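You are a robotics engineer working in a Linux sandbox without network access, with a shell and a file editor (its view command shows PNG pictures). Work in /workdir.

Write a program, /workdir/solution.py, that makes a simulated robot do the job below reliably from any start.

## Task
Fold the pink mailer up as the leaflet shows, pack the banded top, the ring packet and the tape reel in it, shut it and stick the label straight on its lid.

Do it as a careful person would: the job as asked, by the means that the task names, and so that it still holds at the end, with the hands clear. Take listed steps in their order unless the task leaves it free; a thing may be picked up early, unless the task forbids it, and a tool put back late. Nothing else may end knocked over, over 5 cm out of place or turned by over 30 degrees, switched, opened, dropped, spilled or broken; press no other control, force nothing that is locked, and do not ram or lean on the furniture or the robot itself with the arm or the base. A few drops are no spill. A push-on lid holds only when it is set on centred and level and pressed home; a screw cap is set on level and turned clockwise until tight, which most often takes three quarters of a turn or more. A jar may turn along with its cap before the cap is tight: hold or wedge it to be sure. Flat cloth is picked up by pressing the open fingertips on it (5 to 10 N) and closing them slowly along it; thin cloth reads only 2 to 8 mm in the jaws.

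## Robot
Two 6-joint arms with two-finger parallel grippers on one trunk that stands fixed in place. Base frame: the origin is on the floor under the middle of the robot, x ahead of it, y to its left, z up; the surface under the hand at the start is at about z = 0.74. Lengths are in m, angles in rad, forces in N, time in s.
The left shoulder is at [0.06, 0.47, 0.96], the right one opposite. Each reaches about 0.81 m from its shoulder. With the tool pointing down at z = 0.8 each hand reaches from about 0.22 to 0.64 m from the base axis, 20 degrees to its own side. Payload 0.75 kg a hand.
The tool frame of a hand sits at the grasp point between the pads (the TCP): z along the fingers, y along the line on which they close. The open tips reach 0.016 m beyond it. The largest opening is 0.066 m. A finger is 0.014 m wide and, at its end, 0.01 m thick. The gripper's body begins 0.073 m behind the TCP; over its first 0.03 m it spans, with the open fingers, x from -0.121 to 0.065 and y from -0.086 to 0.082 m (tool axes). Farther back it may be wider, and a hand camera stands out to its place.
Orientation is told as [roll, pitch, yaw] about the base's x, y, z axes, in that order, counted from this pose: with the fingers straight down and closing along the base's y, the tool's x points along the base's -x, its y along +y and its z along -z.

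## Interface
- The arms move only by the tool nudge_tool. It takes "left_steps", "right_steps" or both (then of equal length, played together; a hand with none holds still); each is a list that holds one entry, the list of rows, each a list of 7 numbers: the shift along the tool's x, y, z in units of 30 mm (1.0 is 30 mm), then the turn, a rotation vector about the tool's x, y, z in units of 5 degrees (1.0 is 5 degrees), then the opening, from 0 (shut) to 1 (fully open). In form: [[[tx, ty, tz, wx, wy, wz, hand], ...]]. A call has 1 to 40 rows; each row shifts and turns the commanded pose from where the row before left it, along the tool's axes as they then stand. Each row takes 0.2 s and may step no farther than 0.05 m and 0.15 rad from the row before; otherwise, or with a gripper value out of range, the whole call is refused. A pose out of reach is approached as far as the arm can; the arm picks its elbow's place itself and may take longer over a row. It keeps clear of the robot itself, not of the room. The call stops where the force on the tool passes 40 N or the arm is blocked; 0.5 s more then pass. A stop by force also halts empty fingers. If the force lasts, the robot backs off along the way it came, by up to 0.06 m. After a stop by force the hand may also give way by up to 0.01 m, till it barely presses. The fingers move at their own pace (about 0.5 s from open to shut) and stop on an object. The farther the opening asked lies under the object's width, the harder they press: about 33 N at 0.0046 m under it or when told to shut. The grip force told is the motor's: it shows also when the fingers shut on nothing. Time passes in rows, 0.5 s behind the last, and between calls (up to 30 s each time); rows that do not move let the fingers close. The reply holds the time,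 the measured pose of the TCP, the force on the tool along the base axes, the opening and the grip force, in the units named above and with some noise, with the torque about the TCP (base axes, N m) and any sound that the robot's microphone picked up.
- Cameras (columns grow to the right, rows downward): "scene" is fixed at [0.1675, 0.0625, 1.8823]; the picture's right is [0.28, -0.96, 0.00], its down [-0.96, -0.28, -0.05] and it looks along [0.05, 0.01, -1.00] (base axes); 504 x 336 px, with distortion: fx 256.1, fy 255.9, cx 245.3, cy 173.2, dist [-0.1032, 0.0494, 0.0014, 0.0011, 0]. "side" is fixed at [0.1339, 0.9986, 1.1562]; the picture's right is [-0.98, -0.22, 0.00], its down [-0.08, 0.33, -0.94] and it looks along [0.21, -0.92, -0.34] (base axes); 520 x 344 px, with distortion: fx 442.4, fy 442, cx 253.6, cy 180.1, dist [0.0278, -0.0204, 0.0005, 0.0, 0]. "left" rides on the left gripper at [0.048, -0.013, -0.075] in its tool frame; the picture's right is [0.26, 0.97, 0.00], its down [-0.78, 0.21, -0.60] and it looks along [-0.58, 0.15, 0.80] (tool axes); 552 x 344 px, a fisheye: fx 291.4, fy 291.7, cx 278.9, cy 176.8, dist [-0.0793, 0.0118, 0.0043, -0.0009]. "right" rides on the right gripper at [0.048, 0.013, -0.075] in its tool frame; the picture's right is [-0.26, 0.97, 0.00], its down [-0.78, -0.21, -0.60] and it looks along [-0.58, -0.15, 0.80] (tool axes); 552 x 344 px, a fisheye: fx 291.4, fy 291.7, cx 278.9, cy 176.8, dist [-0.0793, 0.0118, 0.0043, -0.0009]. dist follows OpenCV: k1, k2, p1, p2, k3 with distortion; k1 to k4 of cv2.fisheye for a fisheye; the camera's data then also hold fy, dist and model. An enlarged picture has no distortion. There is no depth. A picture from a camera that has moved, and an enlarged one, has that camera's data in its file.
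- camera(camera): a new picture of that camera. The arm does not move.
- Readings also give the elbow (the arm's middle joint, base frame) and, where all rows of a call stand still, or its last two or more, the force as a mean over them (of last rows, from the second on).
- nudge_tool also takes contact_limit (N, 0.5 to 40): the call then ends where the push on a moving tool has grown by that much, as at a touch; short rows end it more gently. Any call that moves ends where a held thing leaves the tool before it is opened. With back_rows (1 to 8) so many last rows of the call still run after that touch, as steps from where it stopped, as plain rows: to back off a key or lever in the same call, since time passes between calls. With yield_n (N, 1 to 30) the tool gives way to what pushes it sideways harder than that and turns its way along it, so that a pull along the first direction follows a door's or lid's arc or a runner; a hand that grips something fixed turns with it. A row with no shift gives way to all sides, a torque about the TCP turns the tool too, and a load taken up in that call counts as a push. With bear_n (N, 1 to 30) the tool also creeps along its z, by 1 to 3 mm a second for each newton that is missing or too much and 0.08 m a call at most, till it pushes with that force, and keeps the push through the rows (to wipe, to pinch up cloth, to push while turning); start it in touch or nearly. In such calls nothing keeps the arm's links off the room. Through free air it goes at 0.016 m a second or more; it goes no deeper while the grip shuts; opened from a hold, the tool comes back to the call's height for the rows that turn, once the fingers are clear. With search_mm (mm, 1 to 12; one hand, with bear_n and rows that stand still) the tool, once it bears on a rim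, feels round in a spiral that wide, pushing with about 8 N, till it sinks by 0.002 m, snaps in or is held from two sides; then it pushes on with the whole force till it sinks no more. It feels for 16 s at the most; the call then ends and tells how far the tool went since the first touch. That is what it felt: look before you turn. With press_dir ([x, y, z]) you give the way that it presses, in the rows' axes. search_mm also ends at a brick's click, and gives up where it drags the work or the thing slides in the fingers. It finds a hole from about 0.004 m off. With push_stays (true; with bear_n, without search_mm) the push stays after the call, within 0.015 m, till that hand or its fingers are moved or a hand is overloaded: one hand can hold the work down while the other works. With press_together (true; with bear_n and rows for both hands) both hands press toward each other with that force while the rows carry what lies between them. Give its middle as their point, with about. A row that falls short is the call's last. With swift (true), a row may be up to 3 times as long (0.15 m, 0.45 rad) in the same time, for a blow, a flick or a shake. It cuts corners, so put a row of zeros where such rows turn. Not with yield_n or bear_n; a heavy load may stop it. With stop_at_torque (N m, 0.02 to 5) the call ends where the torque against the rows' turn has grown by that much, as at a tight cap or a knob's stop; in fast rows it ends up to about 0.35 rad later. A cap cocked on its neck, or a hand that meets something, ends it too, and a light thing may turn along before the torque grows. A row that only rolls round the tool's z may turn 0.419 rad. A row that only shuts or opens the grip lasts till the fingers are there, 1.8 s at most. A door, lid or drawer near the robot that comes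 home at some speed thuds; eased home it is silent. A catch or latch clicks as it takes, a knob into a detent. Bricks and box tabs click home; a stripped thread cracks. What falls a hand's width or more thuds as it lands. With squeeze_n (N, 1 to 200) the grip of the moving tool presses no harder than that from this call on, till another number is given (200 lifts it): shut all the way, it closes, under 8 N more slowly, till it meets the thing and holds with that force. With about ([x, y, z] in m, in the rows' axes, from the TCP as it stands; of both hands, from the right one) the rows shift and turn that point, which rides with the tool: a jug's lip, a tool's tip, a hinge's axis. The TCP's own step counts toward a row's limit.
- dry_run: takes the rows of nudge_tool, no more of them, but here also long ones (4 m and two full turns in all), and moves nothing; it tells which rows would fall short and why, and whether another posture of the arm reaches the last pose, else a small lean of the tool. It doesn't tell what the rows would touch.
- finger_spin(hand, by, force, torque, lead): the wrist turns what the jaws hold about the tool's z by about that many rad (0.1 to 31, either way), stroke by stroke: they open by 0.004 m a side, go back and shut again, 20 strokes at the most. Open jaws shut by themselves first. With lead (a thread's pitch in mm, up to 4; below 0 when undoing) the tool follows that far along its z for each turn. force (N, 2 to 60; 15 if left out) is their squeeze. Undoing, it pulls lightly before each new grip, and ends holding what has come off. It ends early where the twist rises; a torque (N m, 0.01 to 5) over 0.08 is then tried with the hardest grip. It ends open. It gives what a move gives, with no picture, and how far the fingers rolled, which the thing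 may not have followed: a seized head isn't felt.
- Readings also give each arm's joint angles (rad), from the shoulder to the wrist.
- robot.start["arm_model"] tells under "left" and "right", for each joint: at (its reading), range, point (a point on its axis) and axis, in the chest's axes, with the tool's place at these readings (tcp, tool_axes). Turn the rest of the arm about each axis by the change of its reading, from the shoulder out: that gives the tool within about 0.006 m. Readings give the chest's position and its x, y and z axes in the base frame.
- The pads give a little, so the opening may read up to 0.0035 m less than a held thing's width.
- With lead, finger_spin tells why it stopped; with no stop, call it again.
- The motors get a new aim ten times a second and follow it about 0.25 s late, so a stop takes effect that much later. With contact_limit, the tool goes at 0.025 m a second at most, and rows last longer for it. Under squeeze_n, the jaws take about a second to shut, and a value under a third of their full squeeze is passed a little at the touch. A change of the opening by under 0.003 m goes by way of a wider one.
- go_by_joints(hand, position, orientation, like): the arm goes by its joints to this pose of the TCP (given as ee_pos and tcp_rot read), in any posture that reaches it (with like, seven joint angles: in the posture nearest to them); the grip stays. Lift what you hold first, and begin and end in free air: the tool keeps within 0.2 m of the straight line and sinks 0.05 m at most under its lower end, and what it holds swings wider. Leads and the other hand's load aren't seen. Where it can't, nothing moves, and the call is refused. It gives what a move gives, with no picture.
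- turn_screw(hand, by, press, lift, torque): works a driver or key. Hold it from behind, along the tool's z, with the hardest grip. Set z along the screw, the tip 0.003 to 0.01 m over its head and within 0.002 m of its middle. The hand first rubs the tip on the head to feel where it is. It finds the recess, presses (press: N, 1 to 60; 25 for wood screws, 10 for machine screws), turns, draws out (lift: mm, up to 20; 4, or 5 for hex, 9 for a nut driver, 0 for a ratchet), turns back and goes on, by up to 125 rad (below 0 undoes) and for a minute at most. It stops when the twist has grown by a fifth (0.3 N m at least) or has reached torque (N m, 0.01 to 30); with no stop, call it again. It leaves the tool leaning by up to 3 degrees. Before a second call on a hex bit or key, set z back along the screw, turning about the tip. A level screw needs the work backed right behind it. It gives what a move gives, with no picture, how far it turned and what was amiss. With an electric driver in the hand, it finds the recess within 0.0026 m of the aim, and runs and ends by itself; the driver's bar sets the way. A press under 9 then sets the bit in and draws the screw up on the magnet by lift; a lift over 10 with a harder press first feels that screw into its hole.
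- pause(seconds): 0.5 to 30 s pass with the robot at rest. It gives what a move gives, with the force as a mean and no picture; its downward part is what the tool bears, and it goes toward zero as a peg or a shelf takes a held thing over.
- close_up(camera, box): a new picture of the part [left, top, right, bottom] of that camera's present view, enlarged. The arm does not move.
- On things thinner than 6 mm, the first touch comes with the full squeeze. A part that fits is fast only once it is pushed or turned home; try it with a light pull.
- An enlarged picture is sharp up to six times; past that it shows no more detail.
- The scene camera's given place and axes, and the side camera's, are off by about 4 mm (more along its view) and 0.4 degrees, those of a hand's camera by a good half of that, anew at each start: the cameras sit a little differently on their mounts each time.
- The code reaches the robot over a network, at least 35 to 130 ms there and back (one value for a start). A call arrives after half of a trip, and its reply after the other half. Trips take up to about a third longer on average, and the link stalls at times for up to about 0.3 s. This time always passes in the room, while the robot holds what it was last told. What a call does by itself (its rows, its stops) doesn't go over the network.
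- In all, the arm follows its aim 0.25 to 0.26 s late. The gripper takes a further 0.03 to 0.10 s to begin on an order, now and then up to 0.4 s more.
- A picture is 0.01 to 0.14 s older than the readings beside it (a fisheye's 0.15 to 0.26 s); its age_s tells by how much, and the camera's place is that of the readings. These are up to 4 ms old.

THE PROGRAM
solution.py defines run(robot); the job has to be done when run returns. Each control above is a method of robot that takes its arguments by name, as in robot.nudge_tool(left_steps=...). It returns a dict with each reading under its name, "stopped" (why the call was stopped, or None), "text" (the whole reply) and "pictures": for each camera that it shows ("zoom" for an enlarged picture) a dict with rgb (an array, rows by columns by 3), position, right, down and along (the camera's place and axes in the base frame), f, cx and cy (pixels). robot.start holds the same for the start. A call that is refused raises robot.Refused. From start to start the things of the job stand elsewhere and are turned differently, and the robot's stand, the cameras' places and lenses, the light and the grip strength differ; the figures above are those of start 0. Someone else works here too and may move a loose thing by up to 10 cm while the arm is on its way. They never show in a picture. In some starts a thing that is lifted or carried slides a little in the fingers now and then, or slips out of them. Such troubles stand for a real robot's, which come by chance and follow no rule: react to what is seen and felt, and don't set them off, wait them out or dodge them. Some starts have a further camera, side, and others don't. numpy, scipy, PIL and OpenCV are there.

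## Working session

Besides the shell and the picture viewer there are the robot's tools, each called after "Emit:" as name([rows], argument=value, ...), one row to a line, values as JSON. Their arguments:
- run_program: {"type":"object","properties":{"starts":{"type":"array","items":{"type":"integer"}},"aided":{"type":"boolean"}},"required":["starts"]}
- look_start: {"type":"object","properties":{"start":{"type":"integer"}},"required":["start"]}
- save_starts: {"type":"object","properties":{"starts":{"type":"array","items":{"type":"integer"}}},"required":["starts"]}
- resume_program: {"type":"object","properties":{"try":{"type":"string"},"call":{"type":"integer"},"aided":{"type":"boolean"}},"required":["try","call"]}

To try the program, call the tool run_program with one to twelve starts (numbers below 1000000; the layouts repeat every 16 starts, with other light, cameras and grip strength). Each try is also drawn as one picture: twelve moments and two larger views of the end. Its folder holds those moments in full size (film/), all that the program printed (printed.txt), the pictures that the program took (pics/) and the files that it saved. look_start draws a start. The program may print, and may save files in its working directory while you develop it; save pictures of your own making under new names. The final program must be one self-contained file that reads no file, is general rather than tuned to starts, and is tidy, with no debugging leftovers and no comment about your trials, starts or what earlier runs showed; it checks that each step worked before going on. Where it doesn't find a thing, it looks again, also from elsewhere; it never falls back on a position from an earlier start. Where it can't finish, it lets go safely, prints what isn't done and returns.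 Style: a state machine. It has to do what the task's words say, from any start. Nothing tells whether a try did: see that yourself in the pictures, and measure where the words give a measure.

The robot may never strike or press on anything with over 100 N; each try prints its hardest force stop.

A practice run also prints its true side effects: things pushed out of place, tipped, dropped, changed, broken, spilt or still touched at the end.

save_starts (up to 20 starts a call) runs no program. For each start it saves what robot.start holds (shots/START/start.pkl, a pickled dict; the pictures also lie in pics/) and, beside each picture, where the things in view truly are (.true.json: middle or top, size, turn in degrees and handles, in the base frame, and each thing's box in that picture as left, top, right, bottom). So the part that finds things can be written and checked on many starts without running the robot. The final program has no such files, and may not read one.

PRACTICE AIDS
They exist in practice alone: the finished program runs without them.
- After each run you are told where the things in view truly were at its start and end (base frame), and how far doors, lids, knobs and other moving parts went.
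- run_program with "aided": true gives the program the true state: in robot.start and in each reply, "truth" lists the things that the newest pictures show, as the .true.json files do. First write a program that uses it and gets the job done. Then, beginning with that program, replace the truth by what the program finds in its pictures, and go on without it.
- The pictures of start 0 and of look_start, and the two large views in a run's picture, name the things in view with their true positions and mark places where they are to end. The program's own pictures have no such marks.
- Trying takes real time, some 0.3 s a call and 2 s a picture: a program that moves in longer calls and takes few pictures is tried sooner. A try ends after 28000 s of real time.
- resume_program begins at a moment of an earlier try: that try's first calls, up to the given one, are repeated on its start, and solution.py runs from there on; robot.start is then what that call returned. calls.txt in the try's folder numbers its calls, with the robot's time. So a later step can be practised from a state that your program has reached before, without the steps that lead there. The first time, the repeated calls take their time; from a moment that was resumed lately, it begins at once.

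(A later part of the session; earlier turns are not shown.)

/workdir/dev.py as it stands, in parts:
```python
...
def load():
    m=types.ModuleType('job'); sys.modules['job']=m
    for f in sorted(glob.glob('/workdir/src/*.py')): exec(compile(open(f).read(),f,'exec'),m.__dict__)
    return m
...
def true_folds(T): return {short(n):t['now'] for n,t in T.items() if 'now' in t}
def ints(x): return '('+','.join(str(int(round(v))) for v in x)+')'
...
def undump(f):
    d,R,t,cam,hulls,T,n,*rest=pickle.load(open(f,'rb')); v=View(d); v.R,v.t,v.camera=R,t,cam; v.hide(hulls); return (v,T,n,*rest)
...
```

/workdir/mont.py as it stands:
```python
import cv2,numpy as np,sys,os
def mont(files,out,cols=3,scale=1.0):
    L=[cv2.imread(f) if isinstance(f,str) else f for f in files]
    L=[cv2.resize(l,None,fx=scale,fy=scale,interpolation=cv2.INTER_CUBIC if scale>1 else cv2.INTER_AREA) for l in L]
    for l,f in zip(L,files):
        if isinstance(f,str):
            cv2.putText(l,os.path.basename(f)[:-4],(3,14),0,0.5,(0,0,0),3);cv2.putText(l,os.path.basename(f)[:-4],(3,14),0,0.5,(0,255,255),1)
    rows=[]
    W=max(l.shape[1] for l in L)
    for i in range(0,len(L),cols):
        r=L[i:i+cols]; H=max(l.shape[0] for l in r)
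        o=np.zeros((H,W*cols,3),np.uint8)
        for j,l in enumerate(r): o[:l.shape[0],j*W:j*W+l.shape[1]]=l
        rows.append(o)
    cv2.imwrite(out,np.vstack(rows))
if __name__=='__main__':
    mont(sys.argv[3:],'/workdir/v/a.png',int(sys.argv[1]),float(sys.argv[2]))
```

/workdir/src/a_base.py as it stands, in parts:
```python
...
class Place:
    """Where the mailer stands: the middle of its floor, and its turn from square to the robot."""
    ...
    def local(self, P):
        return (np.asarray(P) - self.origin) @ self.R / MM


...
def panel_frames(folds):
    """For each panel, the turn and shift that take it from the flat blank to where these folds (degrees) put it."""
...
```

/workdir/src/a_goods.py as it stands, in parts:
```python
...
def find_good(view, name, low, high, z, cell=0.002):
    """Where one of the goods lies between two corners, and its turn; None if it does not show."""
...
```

```bash
cd /workdir; cat tab.py; awk '$1>=276 && $1<=301' runs/094_start25/trace.txt | cut -c1-220; awk '$1>=250 && $1<=257' runs/094_start22/trace.txt | cut -c1-220;
```

```text
from dev import *
def tab(f,h):
    R,t=panel_frames(f)[h+' inner']; e=R@vec(SIGN[h]*237.1,0,CARD/2)+t; return abs(e[0]),e[2]
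for r in sys.argv[1:]:
    print(r); last={}
    for f in sorted(glob.glob(f'runs/{r}/v*_*.pkl')):
        d=pickle.load(open(f,'rb')); T,n=d[5],d[6]; fo=true_folds(T)
        for h in HANDS:
            if fo.get(h+' inner',0)>60 and T[f'pink mailer {h} inner wall']['n']>=n-1:
                s='%s o%.1f t%.1f i%.1f u%.2f w%.2f'%(h[0],fo[h+' outer'],fo[h+' top'],fo[h+' inner'],*tab(fo,h))
                if last.get(h)!=s and last.get(h+'n',0)<9: print('  ',n,s); last[h+'n']=last.get(h+'n',0)+1
                last[h]=s
277 t580 >fly_die<roll_flap: L(-240,-41,219) e(176,29,-72) F(-1,0,3) w33 R(143,0,6) e(-1,2,0) F(0,-2,19) w66 | B81 F85 LI18 RBE83 RFE88 | box(-1,-7,2) y-0.3 t0 
278 t582 roll_flap<roll_side: L(-214,-43,83) e(0,0,3) F(0,1,2) w66 R(143,0,6) e(-1,2,0) F(0,-2,19) w66 | LFE89 LI18 LO38 LT5 RBE83 RFE88 | box(-1,-7,2) y-0.3 t0 
279 t588 roll_flap<roll_side: L(-67,-15,20) e(-1,1,0) F(2,0,3) w39 R(143,0,6) e(0,3,0) F(1,-2,19) w66 | F84 LBE90 LFE90 LI78 LO90 LT76 RFE88 | box(0,-7,2) y-0.3 t0 
280 t590 roll_flap<roll_side: L(-79,-17,23) e(0,-1,-2) F(15,8,-7) w9 R(143,0,6) e(0,3,0) F(0,-1,19) w66 | LBE90 LFE90 LI111 LO90 LT69 RBE83 RFE88 | box(0,-8,2) y-0.3 t0 
281 t593 roll_flap<roll_side: L(-81,-20,11) e(1,-4,-9) F(8,3,8) w9 R(143,0,6) e(-1,2,0) F(0,-1,18) w66 | LBE89 LFE89 LI105 LO90 LT75 RBE83 RFE88 | box(-1,-8,2) y0.7 t0 
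282 t595 roll_flap<roll_side: L(-73,-17,21) e(0,-1,-1) F(-8,-4,2) w23 R(143,0,6) e(-1,2,0) F(0,-1,19) w66 | LBE89 LFE89 LI105 LO90 LT75 RBE83 RFE88 | box(-1,-8,2) y0.7 t0 
283 t598 roll_flap<roll_side: L(-80,-16,22) e(0,0,-3) F(13,8,-1) w9 R(143,0,6) e(-1,2,0) F(0,-1,20) w66 | LBE89 LFE89 LI107 LO90 LT73 RBE83 RFE88 | box(-1,-8,2) y0.7 t0 
284 t600 roll_flap<roll_side: L(-81,-19,11) e(1,-3,-9) F(8,4,10) w9 R(143,0,6) e(-1,2,0) F(0,-1,19) w66 | LBE89 LFE89 LI105 LO90 LT75 RBE83 RFE88 | box(-1,-9,2) y0.7 t0 
285 t603 roll_flap<roll_side: L(-74,-15,20) e(0,1,-2) F(-9,-5,2) w24 R(143,0,6) e(-1,2,0) F(0,-1,19) w66 | LBE90 LFE90 LI105 LO90 LT74 RBE83 RFE88 | box(-1,-9,2) y0.7 t0 
286 t605 roll_flap<roll_side: L(-80,-15,23) e(0,1,-2) F(9,5,-2) w9 R(143,0,6) e(-1,2,0) F(0,-2,21) w66 | LBE89 LFE89 LI107 LO90 LT74 RBE83 RFE88 | box(-1,-9,2) y0.7 t0 
287 t608 roll_flap<roll_side: L(-81,-19,11) e(1,-3,-9) F(7,3,10) w10 R(143,0,6) e(-1,2,0) F(0,-1,18) w66 | LBE89 LFE89 LI105 LO90 LT75 RBE83 RFE88 | box(-1,-9,2) y0.7 t0 
288 t610 roll_flap<roll_side: L(-74,-14,21) e(0,2,-1) F(-8,-5,3) w23 R(143,0,6) e(-1,2,0) F(0,-1,19) w66 | LBE89 LFE89 LI105 LO90 LT74 RBE83 RFE88 | box(-1,-9,2) y0.7 t0 
289 t613 roll_flap<roll_side: L(-80,-16,102) e(0,0,2) F(2,0,-4) w33 R(143,0,6) e(-1,2,0) F(0,-2,18) w66 | LFE89 LI105 LO90 LT74 RBE82 RFE88 | box(-1,-9,2) y0.7 t0 
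290 t615 >park<hands_off: R(143,0,6) e(-1,2,0) F(1,0,19) w66 | B80 F84 RBE82 RFE88 | box(-1,-9,2) y0.7 t0 
291 t616 unpin<hands_off: R(142,1,7) e(-1,1,1) F(3,-9,5) w66 | B80 F84 RBE82 RFE88 | box(-1,-9,2) y0.6 t0 
292 t619 unpin<hands_off: R(141,2,99) e(-1,1,2) F(0,0,-4) w66 | B80 F84 RBE82 RFE88 | box(-2,-8,1) y0.6 t0 
293 t621 >park<hands_off:  | LBE89 LFE89 LI105 LO90 LT74 | box(-2,-8,1) y0.6 t0 
295 t623 >pin<hold: L(-101,-15,173) e(315,47,-118) F(-4,-5,1) w33 | B80 F84 LBE89 LFE89 LI105 LO90 LT74 | box(-1,-7,1) y-0.3 t0 
296 t625 pin<hold: L(-74,-15,88) e(1,-1,-2) F(-5,-4,3) w47 | B80 F84 LBE89 LFE89 LI105 LO90 LT74 | box(-1,-7,1) y-0.3 t0 
297 t626 pin<hold: L(-73,-13,90) e(2,1,0) F(2,2,-5) w47 | B80 F84 LBE89 LFE89 LI105 LO90 LT74 | box(-1,-7,1) y-0.3 t0 
298 t627 pin<hold: L(-74,-14,89) e(1,0,-1) F(6,4,-5) w47 | B80 F84 LBE89 LFE89 LI105 LO90 LT74 | box(-1,-7,1) y-0.3 t0 
299 t628 pin<hold: L(-76,-14,89) e(-1,0,-1) F(5,6,-5) w47 | B80 F84 LBE89 LFE89 LI105 LO90 LT74 | box(-1,-7,1) y-0.3 t0 
300 t630 pin<hold: L(-77,-14,79) e(-2,0,-1) F(-1,-1,19) w47 | B80 F84 LBE89 LFE89 LI105 LO90 LT75 | box(-1,-7,2) y-0.3 t0 
251 t518 >fly_die<roll_flap: L(-240,-40,220) e(205,63,-71) F(0,0,3) w33 R(140,-1,7) e(-3,2,1) F(2,-3,22) w66 | B85 F82 LI11 RBE81 RFE89 | box(4,-3,2) y-0.8 t0 
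252 t520 roll_flap<roll_side: L(-214,-44,81) e(0,-1,0) F(1,2,2) w66 R(140,-1,7) e(-3,2,1) F(2,-3,22) w66 | LFE93 LI11 LO39 LT13 RBE81 RFE89 | box(4,-3,2) y-0.8 t0 
253 t525 roll_flap<roll_side: L(-67,-14,21) e(-1,2,1) F(3,2,4) w42 R(140,-1,7) e(-3,2,1) F(3,-4,22) w66 | F82 LBE90 LFE91 LI64 LO90 LT88 RBE81 | box(5,-2,1) y-0.8 t0 
254 t528 roll_flap<roll_side: L(-81,-15,22) e(-1,1,-3) F(15,11,-8) w9 R(140,-1,8) e(-3,2,2) F(1,-2,20) w66 | LBE90 LFE90 LI110 LO90 LT70 RBE81 RFE89 | box(4,-2,3) y-0.8 t0 
255 t531 roll_flap<roll_side: L(-81,-18,15) e(1,-2,-5) F(6,3,10) w10 R(140,-1,8) e(-3,2,2) F(1,-1,22) w66 | LBE89 LFE89 LI99 LO90 LT81 RBE81 RFE89 | box(4,-3,2) y0.2 t0 
256 t533 roll_flap<roll_side: L(-74,-14,22) e(-1,2,0) F(-11,-8,2) w23 R(140,-1,8) e(-3,2,2) F(2,-3,22) w66 | LBE90 LFE90 LI99 LO90 LT80 RBE81 RFE89 | box(4,-3,2) y0.2 t0 
257 t535 roll_flap<roll_side: L(-76,-16,103) e(4,0,3) F(0,-1,-5) w33 R(140,-1,8) e(-3,2,2) F(1,-2,22) w66 | LFE89 LI99 LO90 LT80 RBE81 RFE89 | box(4,-3,2) y0.2 t0 
```

```bash
cd /workdir; python tab.py 094_start25 094_start22 094_start26; python - <<'E'
import sys; sys.path.insert(0,'/workdir')
from dev import *
for f in sorted(glob.glob('runs/094_start25/v*_look.pkl'))[-12:]:
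    d=pickle.load(open(f,'rb')); T,n=d[5],d[6]; fo=true_folds(T)
    R,t=panel_frames(fo)['left inner']; e=R@vec(-237.1,0,CARD/2)+t
    print(n,fo['left outer'],fo['left top'],fo['left inner'],e, fo['left front ear'],fo['left back ear'],fo['front'],fo['back'])
print(T['pink mailer left inner wall'])
E
```

```text
094_start25
   294 l o89.7 t74.3 i105.0 u75.75 w2.13
   301 l o89.8 t74.6 i104.6 u75.61 w2.09
   308 l o89.7 t75.2 i104.1 u75.72 w2.03
   330 l o89.7 t75.9 i103.3 u75.57 w1.95
   336 l o89.6 t78.5 i100.9 u75.76 w1.66
   343 l o89.6 t78.9 i100.5 u75.75 w1.62
   366 l o89.7 t77.6 i101.7 u75.66 w1.76
   370 l o89.6 t80.2 i99.1 u75.59 w1.47
   377 l o89.6 t80.4 i98.9 u75.59 w1.44
094_start22
   268 l o89.6 t79.3 i100.1 u75.74 w1.57
   273 l o89.6 t80.3 i99.1 u75.72 w1.45
   290 l o89.6 t85.3 i94.1 u75.64 w0.86
   302 l o89.6 t86.3 i93.1 u75.63 w0.75
   329 r o89.6 t80.0 i99.3 u75.60 w1.49
   360 r o89.6 t80.0 i99.4 u75.73 w1.49
   367 l o89.5 t86.3 i93.1 u75.63 w0.76
   379 l o89.6 t86.4 i93.0 u75.63 w0.73
   390 l o89.5 t86.5 i92.9 u75.63 w0.74
   397 l o89.6 t86.6 i92.8 u75.63 w0.71
   402 l o89.5 t86.6 i92.8 u75.63 w0.72
094_start26
   206 l o89.6 t79.2 i100.1 u75.62 w1.58
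   213 l o89.6 t79.3 i100.1 u75.74 w1.57
   215 l o89.6 t79.3 i100.0 u75.61 w1.57
   234 l o89.6 t82.8 i96.6 u75.68 w1.16
   248 l o89.6 t82.9 i96.5 u75.67 w1.15
   254 l o89.6 t81.7 i97.7 u75.69 w1.29
   259 l o89.8 t82.3 i97.1 u75.68 w1.19
   261 l o89.7 t82.4 i97.0 u75.68 w1.19
   269 l o89.6 t83.8 i95.6 u75.66 w1.04
   321 r o89.6 t80.3 i99.0 u75.59 w1.45
   336 r o89.6 t80.3 i99.1 u75.72 w1.45
   412 r o90.3 t80.6 i98.8 u75.72 w1.33
   423 r o89.7 t80.4 i98.9 u75.59 w1.43
   432 r o89.6 t83.2 i96.2 u75.67 w1.11
   480 r o89.7 t83.1 i96.2 u75.54 w1.11
308 89.7 75.2 104.1 [-75.724   0.      2.032] 89.4 89.4 84.0 79.8
312 89.7 75.2 104.1 [-75.724   0.      2.032] 89.4 89.4 84.0 79.8
330 89.7 75.9 103.3 [-75.573   0.      1.954] 89.4 89.4 83.7 80.1
336 89.6 78.5 100.9 [-75.763   0.      1.662] 89.4 89.4 83.7 80.1
343 89.6 78.9 100.5 [-75.753   0.      1.615] 89.4 89.5 83.7 80.2
348 89.6 78.9 100.5 [-75.753   0.      1.615] 89.4 89.5 83.7 80.2
366 89.7 77.6 101.7 [-75.655   0.      1.755] 89.4 89.4 83.5 80.5
370 89.6 80.2 99.1 [-75.595   0.      1.466] 89.4 89.4 83.5 80.5
377 89.6 80.4 98.9 [-75.59    0.      1.443] 89.4 89.4 83.5 80.5
381 89.6 80.4 98.9 [-75.59    0.      1.443] 89.4 89.4 83.5 80.5
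399 89.6 77.9 101.4 [-75.648   0.      1.734] 89.4 89.4 83.3 80.6
405 90.1 79.6 99.7 [-75.606   0.      1.47 ] 89.7 90.4 83.3 80.6
{'name': 'pink mailer left inner wall', 'centre': [0.405, 0.099, 0.78], 'handles': [[0.405, 0.099, 0.752]], 'moves': 'turns', 'axis': [0.97, 0.26, 0.0], 'pivot': [0.404, 0.1, 0.816], 'now': 99.7, 'shut_open': [90.0, 0.0], 'n': 405}
```

```bash
cd /workdir; for s in 22 25 26; do grep -h "overfold_back" runs/094_start$s/trace.txt | cut -c1-200; done; awk '$1>=249 && $1<=276' runs/094_start25/trace.txt | cut -c1-220
```

```text
172 t288 >enter_fork<overfold_back: L(-142,3,4) e(4,-6,0) F(-4,-9,20) w66 R(200,101,204) e(-199,155,-85) F(0,-7,1) w66 | B26 F17 LI9 LT12 RW12 | box(5,-3,2) y-0.5 t0 
173 t293 enter_fork<overfold_back: L(-142,3,4) e(4,-6,0) F(-4,-8,21) w66 R(48,161,56) e(4,2,-1) F(5,-8,3) w66 | B24 LI9 LT12 RW12 | box(5,-2,3) y-0.5 t1 
174 t300 swing_fork<overfold_back: L(-142,3,5) e(4,-6,0) F(-3,-7,21) w66 R(65,-42,56) e(0,9,8) F(3,1,12) w34 | LBE-6 LI9 LT12 Lid11 RBE-4 RW-10 | box(5,-3,1) y-0.5 t0 
175 t320 overfold_back<fold_back: L(-141,3,5) e(5,-5,1) F(-2,-5,19) w66 R(65,-45,52) e(0,6,4) F(1,1,6) w34 | LBE-18 LI9 LT12 Lid7 RBE-18 RW-11 | box(5,-3,1) y-1.5 t0 
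176 t322 swing_fork<overfold_back: L(-141,4,6) e(5,-5,1) F(-1,-3,3) w66 R(64,-29,74) e(12,-96,-43) F(-1,2,3) w33 | LBE-7 LI9 LT12 RBE-7 | box(5,-3,1) y-1.5 t0 
177 t326 swing_fork<overfold_back: L(-141,4,5) e(4,-4,0) F(1,-2,24) w66 R(53,63,109) e(2,-3,-8) F(3,-6,2) w66 | B78 LBE-7 LI9 LT12 RBE-7 | box(6,-3,2) y-1.5 t0 
178 t328 leave_fork<overfold_back: L(-141,5,4) e(4,-4,0) F(1,0,23) w66 R(148,64,165) e(1,-3,-7) F(-2,8,-4) w66 | B78 LBE-7 LI9 LT12 RBE-7 | box(6,-3,2) y-1.5 t0 
161 t281 >enter_fork<overfold_back: L(-144,2,5) e(6,-6,0) F(-2,-8,21) w66 R(199,98,204) e(-234,146,-87) F(1,-7,0) w66 | B28 F13 LI18 LT4 RW12 | box(1,-8,2) y0.1 t0 
162 t286 enter_fork<overfold_back: L(-144,2,4) e(6,-6,-1) F(-1,-7,20) w66 R(48,159,57) e(4,2,-3) F(6,-7,4) w66 | B26 LI18 LT4 RW12 | box(1,-8,3) y0.1 t1 
163 t292 swing_fork<overfold_back: L(-144,1,4) e(6,-7,-1) F(0,-6,20) w66 R(64,-42,56) e(-1,9,9) F(1,2,10) w34 | LBE-5 LI18 LT4 Lid9 RBE-4 RW-7 | box(1,-8,1) y0.1 t0 
164 t313 overfold_back<fold_back: L(-144,2,5) e(6,-6,-1) F(0,-5,20) w66 R(64,-45,53) e(-1,6,5) F(-1,2,6) w34 | LBE-14 LI18 LT4 Lid7 RBE-14 RW-9 | box(1,-8,1) y-0.9 t0 
165 t314 swing_fork<overfold_back: L(-144,3,5) e(6,-6,0) F(-2,0,6) w66 R(64,-32,71) e(13,-99,-47) F(0,2,3) w33 | LI18 LT4 Lid3 | box(1,-9,2) y-0.9 t0 
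166 t318 swing_fork<overfold_back: L(-145,3,5) e(5,-6,0) F(5,2,9) w66 R(52,63,107) e(0,-4,-11) F(5,-5,3) w65 | B83 LI18 LT4 | box(0,-8,2) y-0.9 t0 
167 t320 leave_fork<overfold_back: L(-145,3,5) e(5,-5,0) F(4,2,10) w66 R(149,62,166) e(2,-4,-7) F(-3,7,-4) w65 | B83 LI18 LT4 | box(0,-8,1) y-0.9 t0 
110 t195 >enter_fork<overfold_back: L(-142,1,4) e(4,-6,-1) F(-4,-8,23) w66 R(199,98,204) e(-236,147,-85) F(1,-6,1) w66 | B27 F18 LI9 LT14 RW12 | box(-1,2,2) y0.0 t0 
111 t200 enter_fork<overfold_back: L(-142,1,4) e(4,-6,-1) F(-3,-8,22) w66 R(48,161,57) e(4,3,0) F(6,-8,3) w66 | B26 LI9 LT14 RW12 | box(-1,2,3) y0.0 t1 
112 t207 swing_fork<overfold_back: L(-141,2,4) e(4,-6,0) F(-3,-7,21) w66 R(65,-44,55) e(0,8,8) F(2,0,9) w33 | LBE-6 LI9 LT14 Lid11 RBE-6 RW-8 | box(-1,2,1) y0.0 t0 
113 t228 overfold_back<fold_back: L(-141,2,4) e(5,-5,-1) F(-1,-6,21) w66 R(66,-46,51) e(1,5,4) F(-1,2,5) w33 | LBE-14 LI9 LT14 Lid8 RBE-14 RW-9 | box(-1,2,2) y0.0 t0 
114 t229 swing_fork<overfold_back: L(-140,2,5) e(5,-6,1) F(0,1,4) w66 R(64,-34,67) e(12,-101,-50) F(0,2,3) w33 | LI9 LT14 Lid3 | box(-1,2,2) y0.0 t0 
115 t233 swing_fork<overfold_back: L(-142,2,4) e(4,-6,-1) F(4,1,16) w66 R(51,62,108) e(0,-4,-9) F(4,-5,3) w66 | B81 LI9 LT14 | box(-1,2,2) y0.0 t0 
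116 t235 leave_fork<overfold_back: L(-142,2,4) e(4,-6,-1) F(3,1,16) w66 R(146,65,163) e(0,-2,-9) F(-4,6,-5) w66 | B81 LI9 LT14 | box(-1,2,2) y0.0 t0 
249 t519 spread_ears<fold_ears: L(-170,-22,99) e(0,-2,-1) F(3,5,-6) w36 R(142,0,6) e(0,1,0) F(2,-4,21) w66 | LBE80 LFE89 LI14 LT3 RBE83 RFE88 | box(-1,-7,2) y0.3 t0 
250 t522 >park<hold: R(142,0,6) e(0,1,0) F(4,-5,20) w66 | B68 F68 RBE83 RFE88 | box(-1,-7,2) y0.3 t0 
252 t525 >look_aside<erect_walls: L(-184,-1,240) e(234,79,-47) F(-3,-5,0) w36 R(143,0,6) e(0,1,0) F(1,-4,20) w66 | B68 F68 RBE83 RFE88 | box(-1,-7,2) y0.4 t0 top(-504,61,14) y14 t12 packet(-392,124,17) y-113 t0 reel(-378
253 t526 look_aside<erect_walls: L(-184,0,241) e(1,1,0) F(-3,-4,-1) w66 R(143,0,6) e(0,1,0) F(2,-5,20) w66 | B68 F68 RBE83 RFE88 | box(-1,-7,2) y0.4 t0 top(-504,61,14) y14 t12 packet(-392,124,17) y-113 t0 reel(-378,42,17
255 t529 >erect<erect_walls: L(-212,123,161) e(-27,123,-79) F(-2,-8,1) w66 R(142,0,6) e(0,2,0) F(2,-5,21) w66 | B68 F68 RBE83 RFE88 | box(-1,-7,2) y0.4 t0 
256 t532 erect<erect_walls: L(-84,111,78) e(2,-2,1) F(-5,-9,3) w0 R(142,0,6) e(0,2,0) F(3,-4,21) w66 | B68 LBE80 RBE83 RFE88 | box(-1,-7,2) y0.4 t0 
257 t534 erect<erect_walls: L(-88,52,91) e(-2,0,0) F(5,10,-6) w0 R(142,0,6) e(-1,1,0) F(2,-3,20) w66 | LBE80 LFE89 LW4 RBE83 RFE88 | box(-1,-7,2) y0.4 t0 
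258 t538 erect<erect_walls: L(-211,91,170) e(0,-1,1) F(2,9,-4) w0 R(142,0,6) e(-1,1,0) F(1,-4,20) w66 | B84 F68 RBE83 RFE88 | box(-1,-7,2) y0.4 t0 
259 t540 >erect<erect_walls: L(-93,-99,158) e(118,-190,-11) F(6,4,-2) w0 R(142,0,6) e(-1,1,0) F(1,-3,20) w66 | B84 F68 LFE89 RBE83 RFE88 | box(-1,-7,2) y0.4 t0 
260 t542 erect<erect_walls: L(-35,-100,52) e(0,-1,0) F(-5,-3,2) w0 R(142,0,6) e(-1,1,0) F(2,-4,21) w66 | F68 LBE80 LFE89 RBE83 RFE88 | box(-1,-7,2) y0.4 t0 
261 t544 erect<erect_walls: L(-34,-58,61) e(1,-3,-2) F(-5,-5,1) w0 R(142,0,6) e(-1,1,0) F(2,-4,21) w66 | B84 F93 LBE80 LFE89 RBE83 RFE88 | box(-1,-7,2) y0.4 t0 
262 t547 erect<erect_walls: L(-93,-79,170) e(2,1,-1) F(6,4,-2) w0 R(142,0,6) e(-1,2,0) F(2,-4,20) w66 | B84 F85 LFE89 RBE83 RFE88 | box(-1,-7,2) y0.4 t0 
263 t548 >look_aside<erect_walls: L(-182,0,231) e(-87,80,60) F(1,0,-5) w0 R(142,0,6) e(-1,2,0) F(2,-4,19) w66 | B84 F85 RBE83 RFE88 | box(-1,-7,2) y0.4 t0 top(-504,61,14) y14 t12 packet(-392,124,17) y-113 t0 reel(-378,42
264 t550 look_aside<erect_walls: L(-182,0,233) e(1,0,1) F(0,0,-3) w66 R(142,0,6) e(-1,2,0) F(2,-3,20) w66 | B84 F85 RBE83 RFE88 | box(-1,-7,2) y0.4 t0 top(-504,61,14) y14 t12 packet(-392,124,17) y-113 t0 reel(-378,42,17)
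266 t553 >park<hold: R(142,0,6) e(-1,2,0) F(2,-3,20) w66 | B84 F85 RBE83 RFE88 | box(-1,-7,2) y0.4 t0 
268 t555 >pinch_flap<raise_side: L(-216,-22,93) e(200,53,-197) F(-3,-6,1) w66 R(143,0,6) e(-1,2,0) F(2,-2,21) w66 | LI14 LT3 RBE83 RFE88 | box(0,-7,2) y0.3 t0 
269 t557 pinch_flap<raise_side: L(-211,-22,14) e(-1,0,1) F(1,1,3) w53 R(143,0,6) e(-1,2,0) F(2,-3,20) w66 | LFE89 LI14 LT3 RBE83 RFE88 | box(0,-7,2) y0.3 t0 
270 t559 pinch_flap<raise_side: L(-164,-21,66) e(-2,1,-2) F(2,4,-4) w54 R(143,0,6) e(-1,2,0) F(2,-3,20) w66 | LBE80 LFE89 LI33 LO11 LT13 RBE83 RFE88 | box(0,-7,2) y0.3 t1 
271 t567 pinch_flap<raise_side: L(-179,-24,55) e(5,-2,2) F(6,0,1) w5 R(143,0,6) e(-1,2,0) F(1,-2,20) w66 | LBE80 LFE89 LI36 LO5 LT12 RBE83 RFE88 RO4 | box(0,-9,8) y0.3 t5 
272 t571 stand_flap<raise_side: L(-85,-22,132) e(-1,0,-2) F(-9,-7,0) w2 R(143,0,6) e(-1,2,0) F(0,-2,19) w66 | LFE89 LI6 LO81 RBE83 RFE88 RO7 | box(0,-8,11) y0.3 t7 
273 t574 stand_flap<raise_side: L(-153,-23,109) e(0,-1,-1) F(6,6,-3) w33 R(143,0,6) e(-1,2,0) F(-1,-1,20) w66 | LFE89 LI19 LO41 LT5 RBE83 RFE88 | box(-1,-8,2) y0.3 t0 
274 t575 stand_flap<raise_side: L(-178,-25,152) e(0,-1,-2) F(5,6,-2) w33 R(143,0,6) e(-1,2,0) F(0,-2,19) w66 | F85 LI18 LT5 RBE83 RFE88 | box(-1,-8,2) y0.3 t0 
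275 t577 >park<hold: R(143,0,6) e(-1,2,0) F(1,-1,20) w66 | B81 F85 RBE83 RFE88 | box(-1,-8,2) y0.3 t0 
```

```bash
cd /workdir; awk '($1>=52 && $1<=58) || ($1>=67 && $1<=72) || ($1>=86 && $1<=101)' runs/094_start22/trace.txt | cut -c1-220;  grep -n "^55\|^100\|^ *55 \|^ *100 " runs/094_start22/calls.txt | cut -c1-300; head -c 1500 runs/094_start22/printed.txt
```

```text
53 t80 both<shove: L(-57,-84,11) e(1,-1,-1) F(-1,2,4) w0 R(97,25,13) e(0,-3,1) F(-1,0,4) w0 |  | box(6,1,1) y-0.5 t0 
54 t82 both<shove: L(-57,-83,3) e(1,0,-1) F(0,-1,9) w0 R(98,25,5) e(1,-2,1) F(5,0,14) w0 |  | box(4,2,1) y-0.5 t0 
55 t85 both<shove: L(-12,-149,5) e(-33,34,1) F(-2,-6,1) w0 R(112,3,8) e(-9,24,4) F(2,-1,1) w0 |  | box(24,-36,2) y8.5 t0 
68 t104 both<shove: L(-85,-44,12) e(1,-3,0) F(1,0,4) w0 R(86,41,12) e(1,0,0) F(-1,0,3) w0 |  | box(5,0,2) y-1.0 t0 
69 t105 both<shove: L(-86,-43,4) e(0,-2,0) F(-2,-3,12) w0 R(87,41,4) e(1,-1,0) F(3,-1,14) w0 |  | box(5,0,1) y-1.0 t0 
70 t108 both<shove: L(-56,-118,4) e(-6,4,0) F(2,6,-1) w0 R(76,30,5) e(1,10,1) F(9,1,14) w0 |  | box(10,-35,1) y18.0 t0 
71 t109 both<shove: L(-54,-110,41) e(0,0,1) F(0,-1,-6) w0 R(76,30,41) e(-1,2,1) F(0,0,-5) w0 |  | box(10,-34,2) y18.0 t0 
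86 t130 >pin<hold: R(1,-16,100) e(-403,-22,-191) F(4,-3,2) w0 |  | box(4,-2,2) y-0.5 t0 
87 t132 pin<hold: R(1,-14,16) e(1,1,0) F(5,-4,5) w0 |  | box(4,-2,2) y-0.5 t0 
88 t134 pin<hold: R(0,-14,7) e(0,1,1) F(11,-7,24) w0 |  | box(2,-2,1) y-0.5 t0 
90 t136 >pinch_flap<lift_walls: L(-214,-19,96) e(218,-17,-195) F(1,1,3) w0 R(1,-14,7) e(-1,1,1) F(10,-6,24) w0 |  | box(4,-2,1) y-0.5 t0 
91 t138 lift_edge<pinch_flap: L(-212,-21,12) e(-1,1,0) F(-4,-4,2) w56 R(1,-14,7) e(-1,1,1) F(8,-4,24) w0 |  | box(4,-2,1) y-0.5 t0 
92 t138 lift_edge<pinch_flap: L(-211,-22,12) e(-1,0,-1) F(-5,-4,2) w56 R(1,-14,7) e(-1,1,1) F(9,-3,24) w0 |  | box(4,-1,1) y-0.5 t0 
93 t142 lift_edge<pinch_flap: L(-204,-23,12) e(0,-1,-1) F(-2,5,-5) w57 R(1,-14,7) e(-1,1,1) F(8,-3,25) w0 | LI3 LT3 | box(4,-1,1) y-0.5 t0 
94 t144 lift_edge<pinch_flap: L(-219,-22,26) e(-1,0,-1) F(4,3,-5) w56 R(1,-14,7) e(-1,1,1) F(8,-3,23) w0 |  | box(4,-1,1) y-0.5 t0 
95 t144 lift_edge<pinch_flap: L(-212,-23,13) e(-1,-1,1) F(-4,-3,2) w56 R(1,-14,7) e(-1,1,1) F(7,-4,23) w0 |  | box(4,-1,1) y-0.5 t0 
96 t148 lift_edge<pinch_flap: L(-203,-22,16) e(1,0,-2) F(-6,0,-5) w57 R(1,-14,7) e(-1,1,1) F(8,-3,24) w0 | LI6 LT6 | box(4,-1,1) y-0.5 t0 
97 t151 lift_edge<pinch_flap: L(-218,-23,27) e(1,-1,-1) F(2,1,4) w56 R(1,-14,7) e(-1,1,1) F(7,-4,24) w0 | LI3 LT5 | box(4,-1,1) y-0.5 t0 
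98 t152 pinch_flap<lift_walls: L(-210,-22,12) e(1,0,-1) F(1,1,2) w53 R(1,-14,7) e(-1,1,1) F(7,-3,24) w0 | LI3 LT5 | box(4,-1,1) y-0.5 t0 
99 t155 pinch_flap<lift_walls: L(-164,-21,67) e(-2,1,-1) F(2,5,-4) w53 R(1,-14,7) e(-1,1,1) F(7,-4,23) w0 | LI18 LO12 LT27 | box(4,-1,1) y-0.5 t0 
100 t157 pinch_flap<lift_walls: L(-183,-24,52) e(0,-2,-1) F(0,-2,-1) w2 R(-1,-15,7) e(-3,1,1) F(0,-1,0) w0 | LI23 LO10 LT28 | box(-1,-2,2) y-0.5 t0 
55:55 84.7 s nudge_tool
100:100 157.0 s nudge_tool
Stopped: the right wing of the lid is not folded. Not done: shut the lid; stick the label on.
```

```bash
cd /workdir; cat > t17.py <<'E'
from dev import *
from mont import mont
ims=[]
for d in sorted(glob.glob('runs/'+sys.argv[1])):
  for f,name,z in zip(sorted(glob.glob(d+'/v*_in.pkl')),GOODS,(0.02,0.036,0.052)):
    v,T,n,px,folds=undump(f); p=Place(*px); ims.append(v.rgb[:,:,::-1].copy())
    r=find_good(v,name,px[:2]-[0.06,0.1],px[:2]+[0.06,0.1],TABLE+z,MM)
    print(f,name,None if r is None else ints(p.local(vec(*r[:2],TABLE))),ints(p.local(T[name]['centre'])),T[name]['tilt'])
mont(ims[:12],'v/a.png',3,1)
E
python t17.py '094*'
```

```text
runs/094_start22/v329_in.pkl banded top (1,10,0) (3,11,11) 0
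runs/094_start22/v344_in.pkl ring packet (2,10,0) (7,9,28) 0
runs/094_start22/v360_in.pkl tape reel (1,5,0) (5,4,44) 0
runs/094_start26/v321_in.pkl banded top (-1,10,0) (-4,15,11) 0
runs/094_start26/v336_in.pkl ring packet (-1,8,0) (-1,11,28) 0
runs/094_start26/v354_in.pkl tape reel (1,8,0) (0,12,44) 0
```

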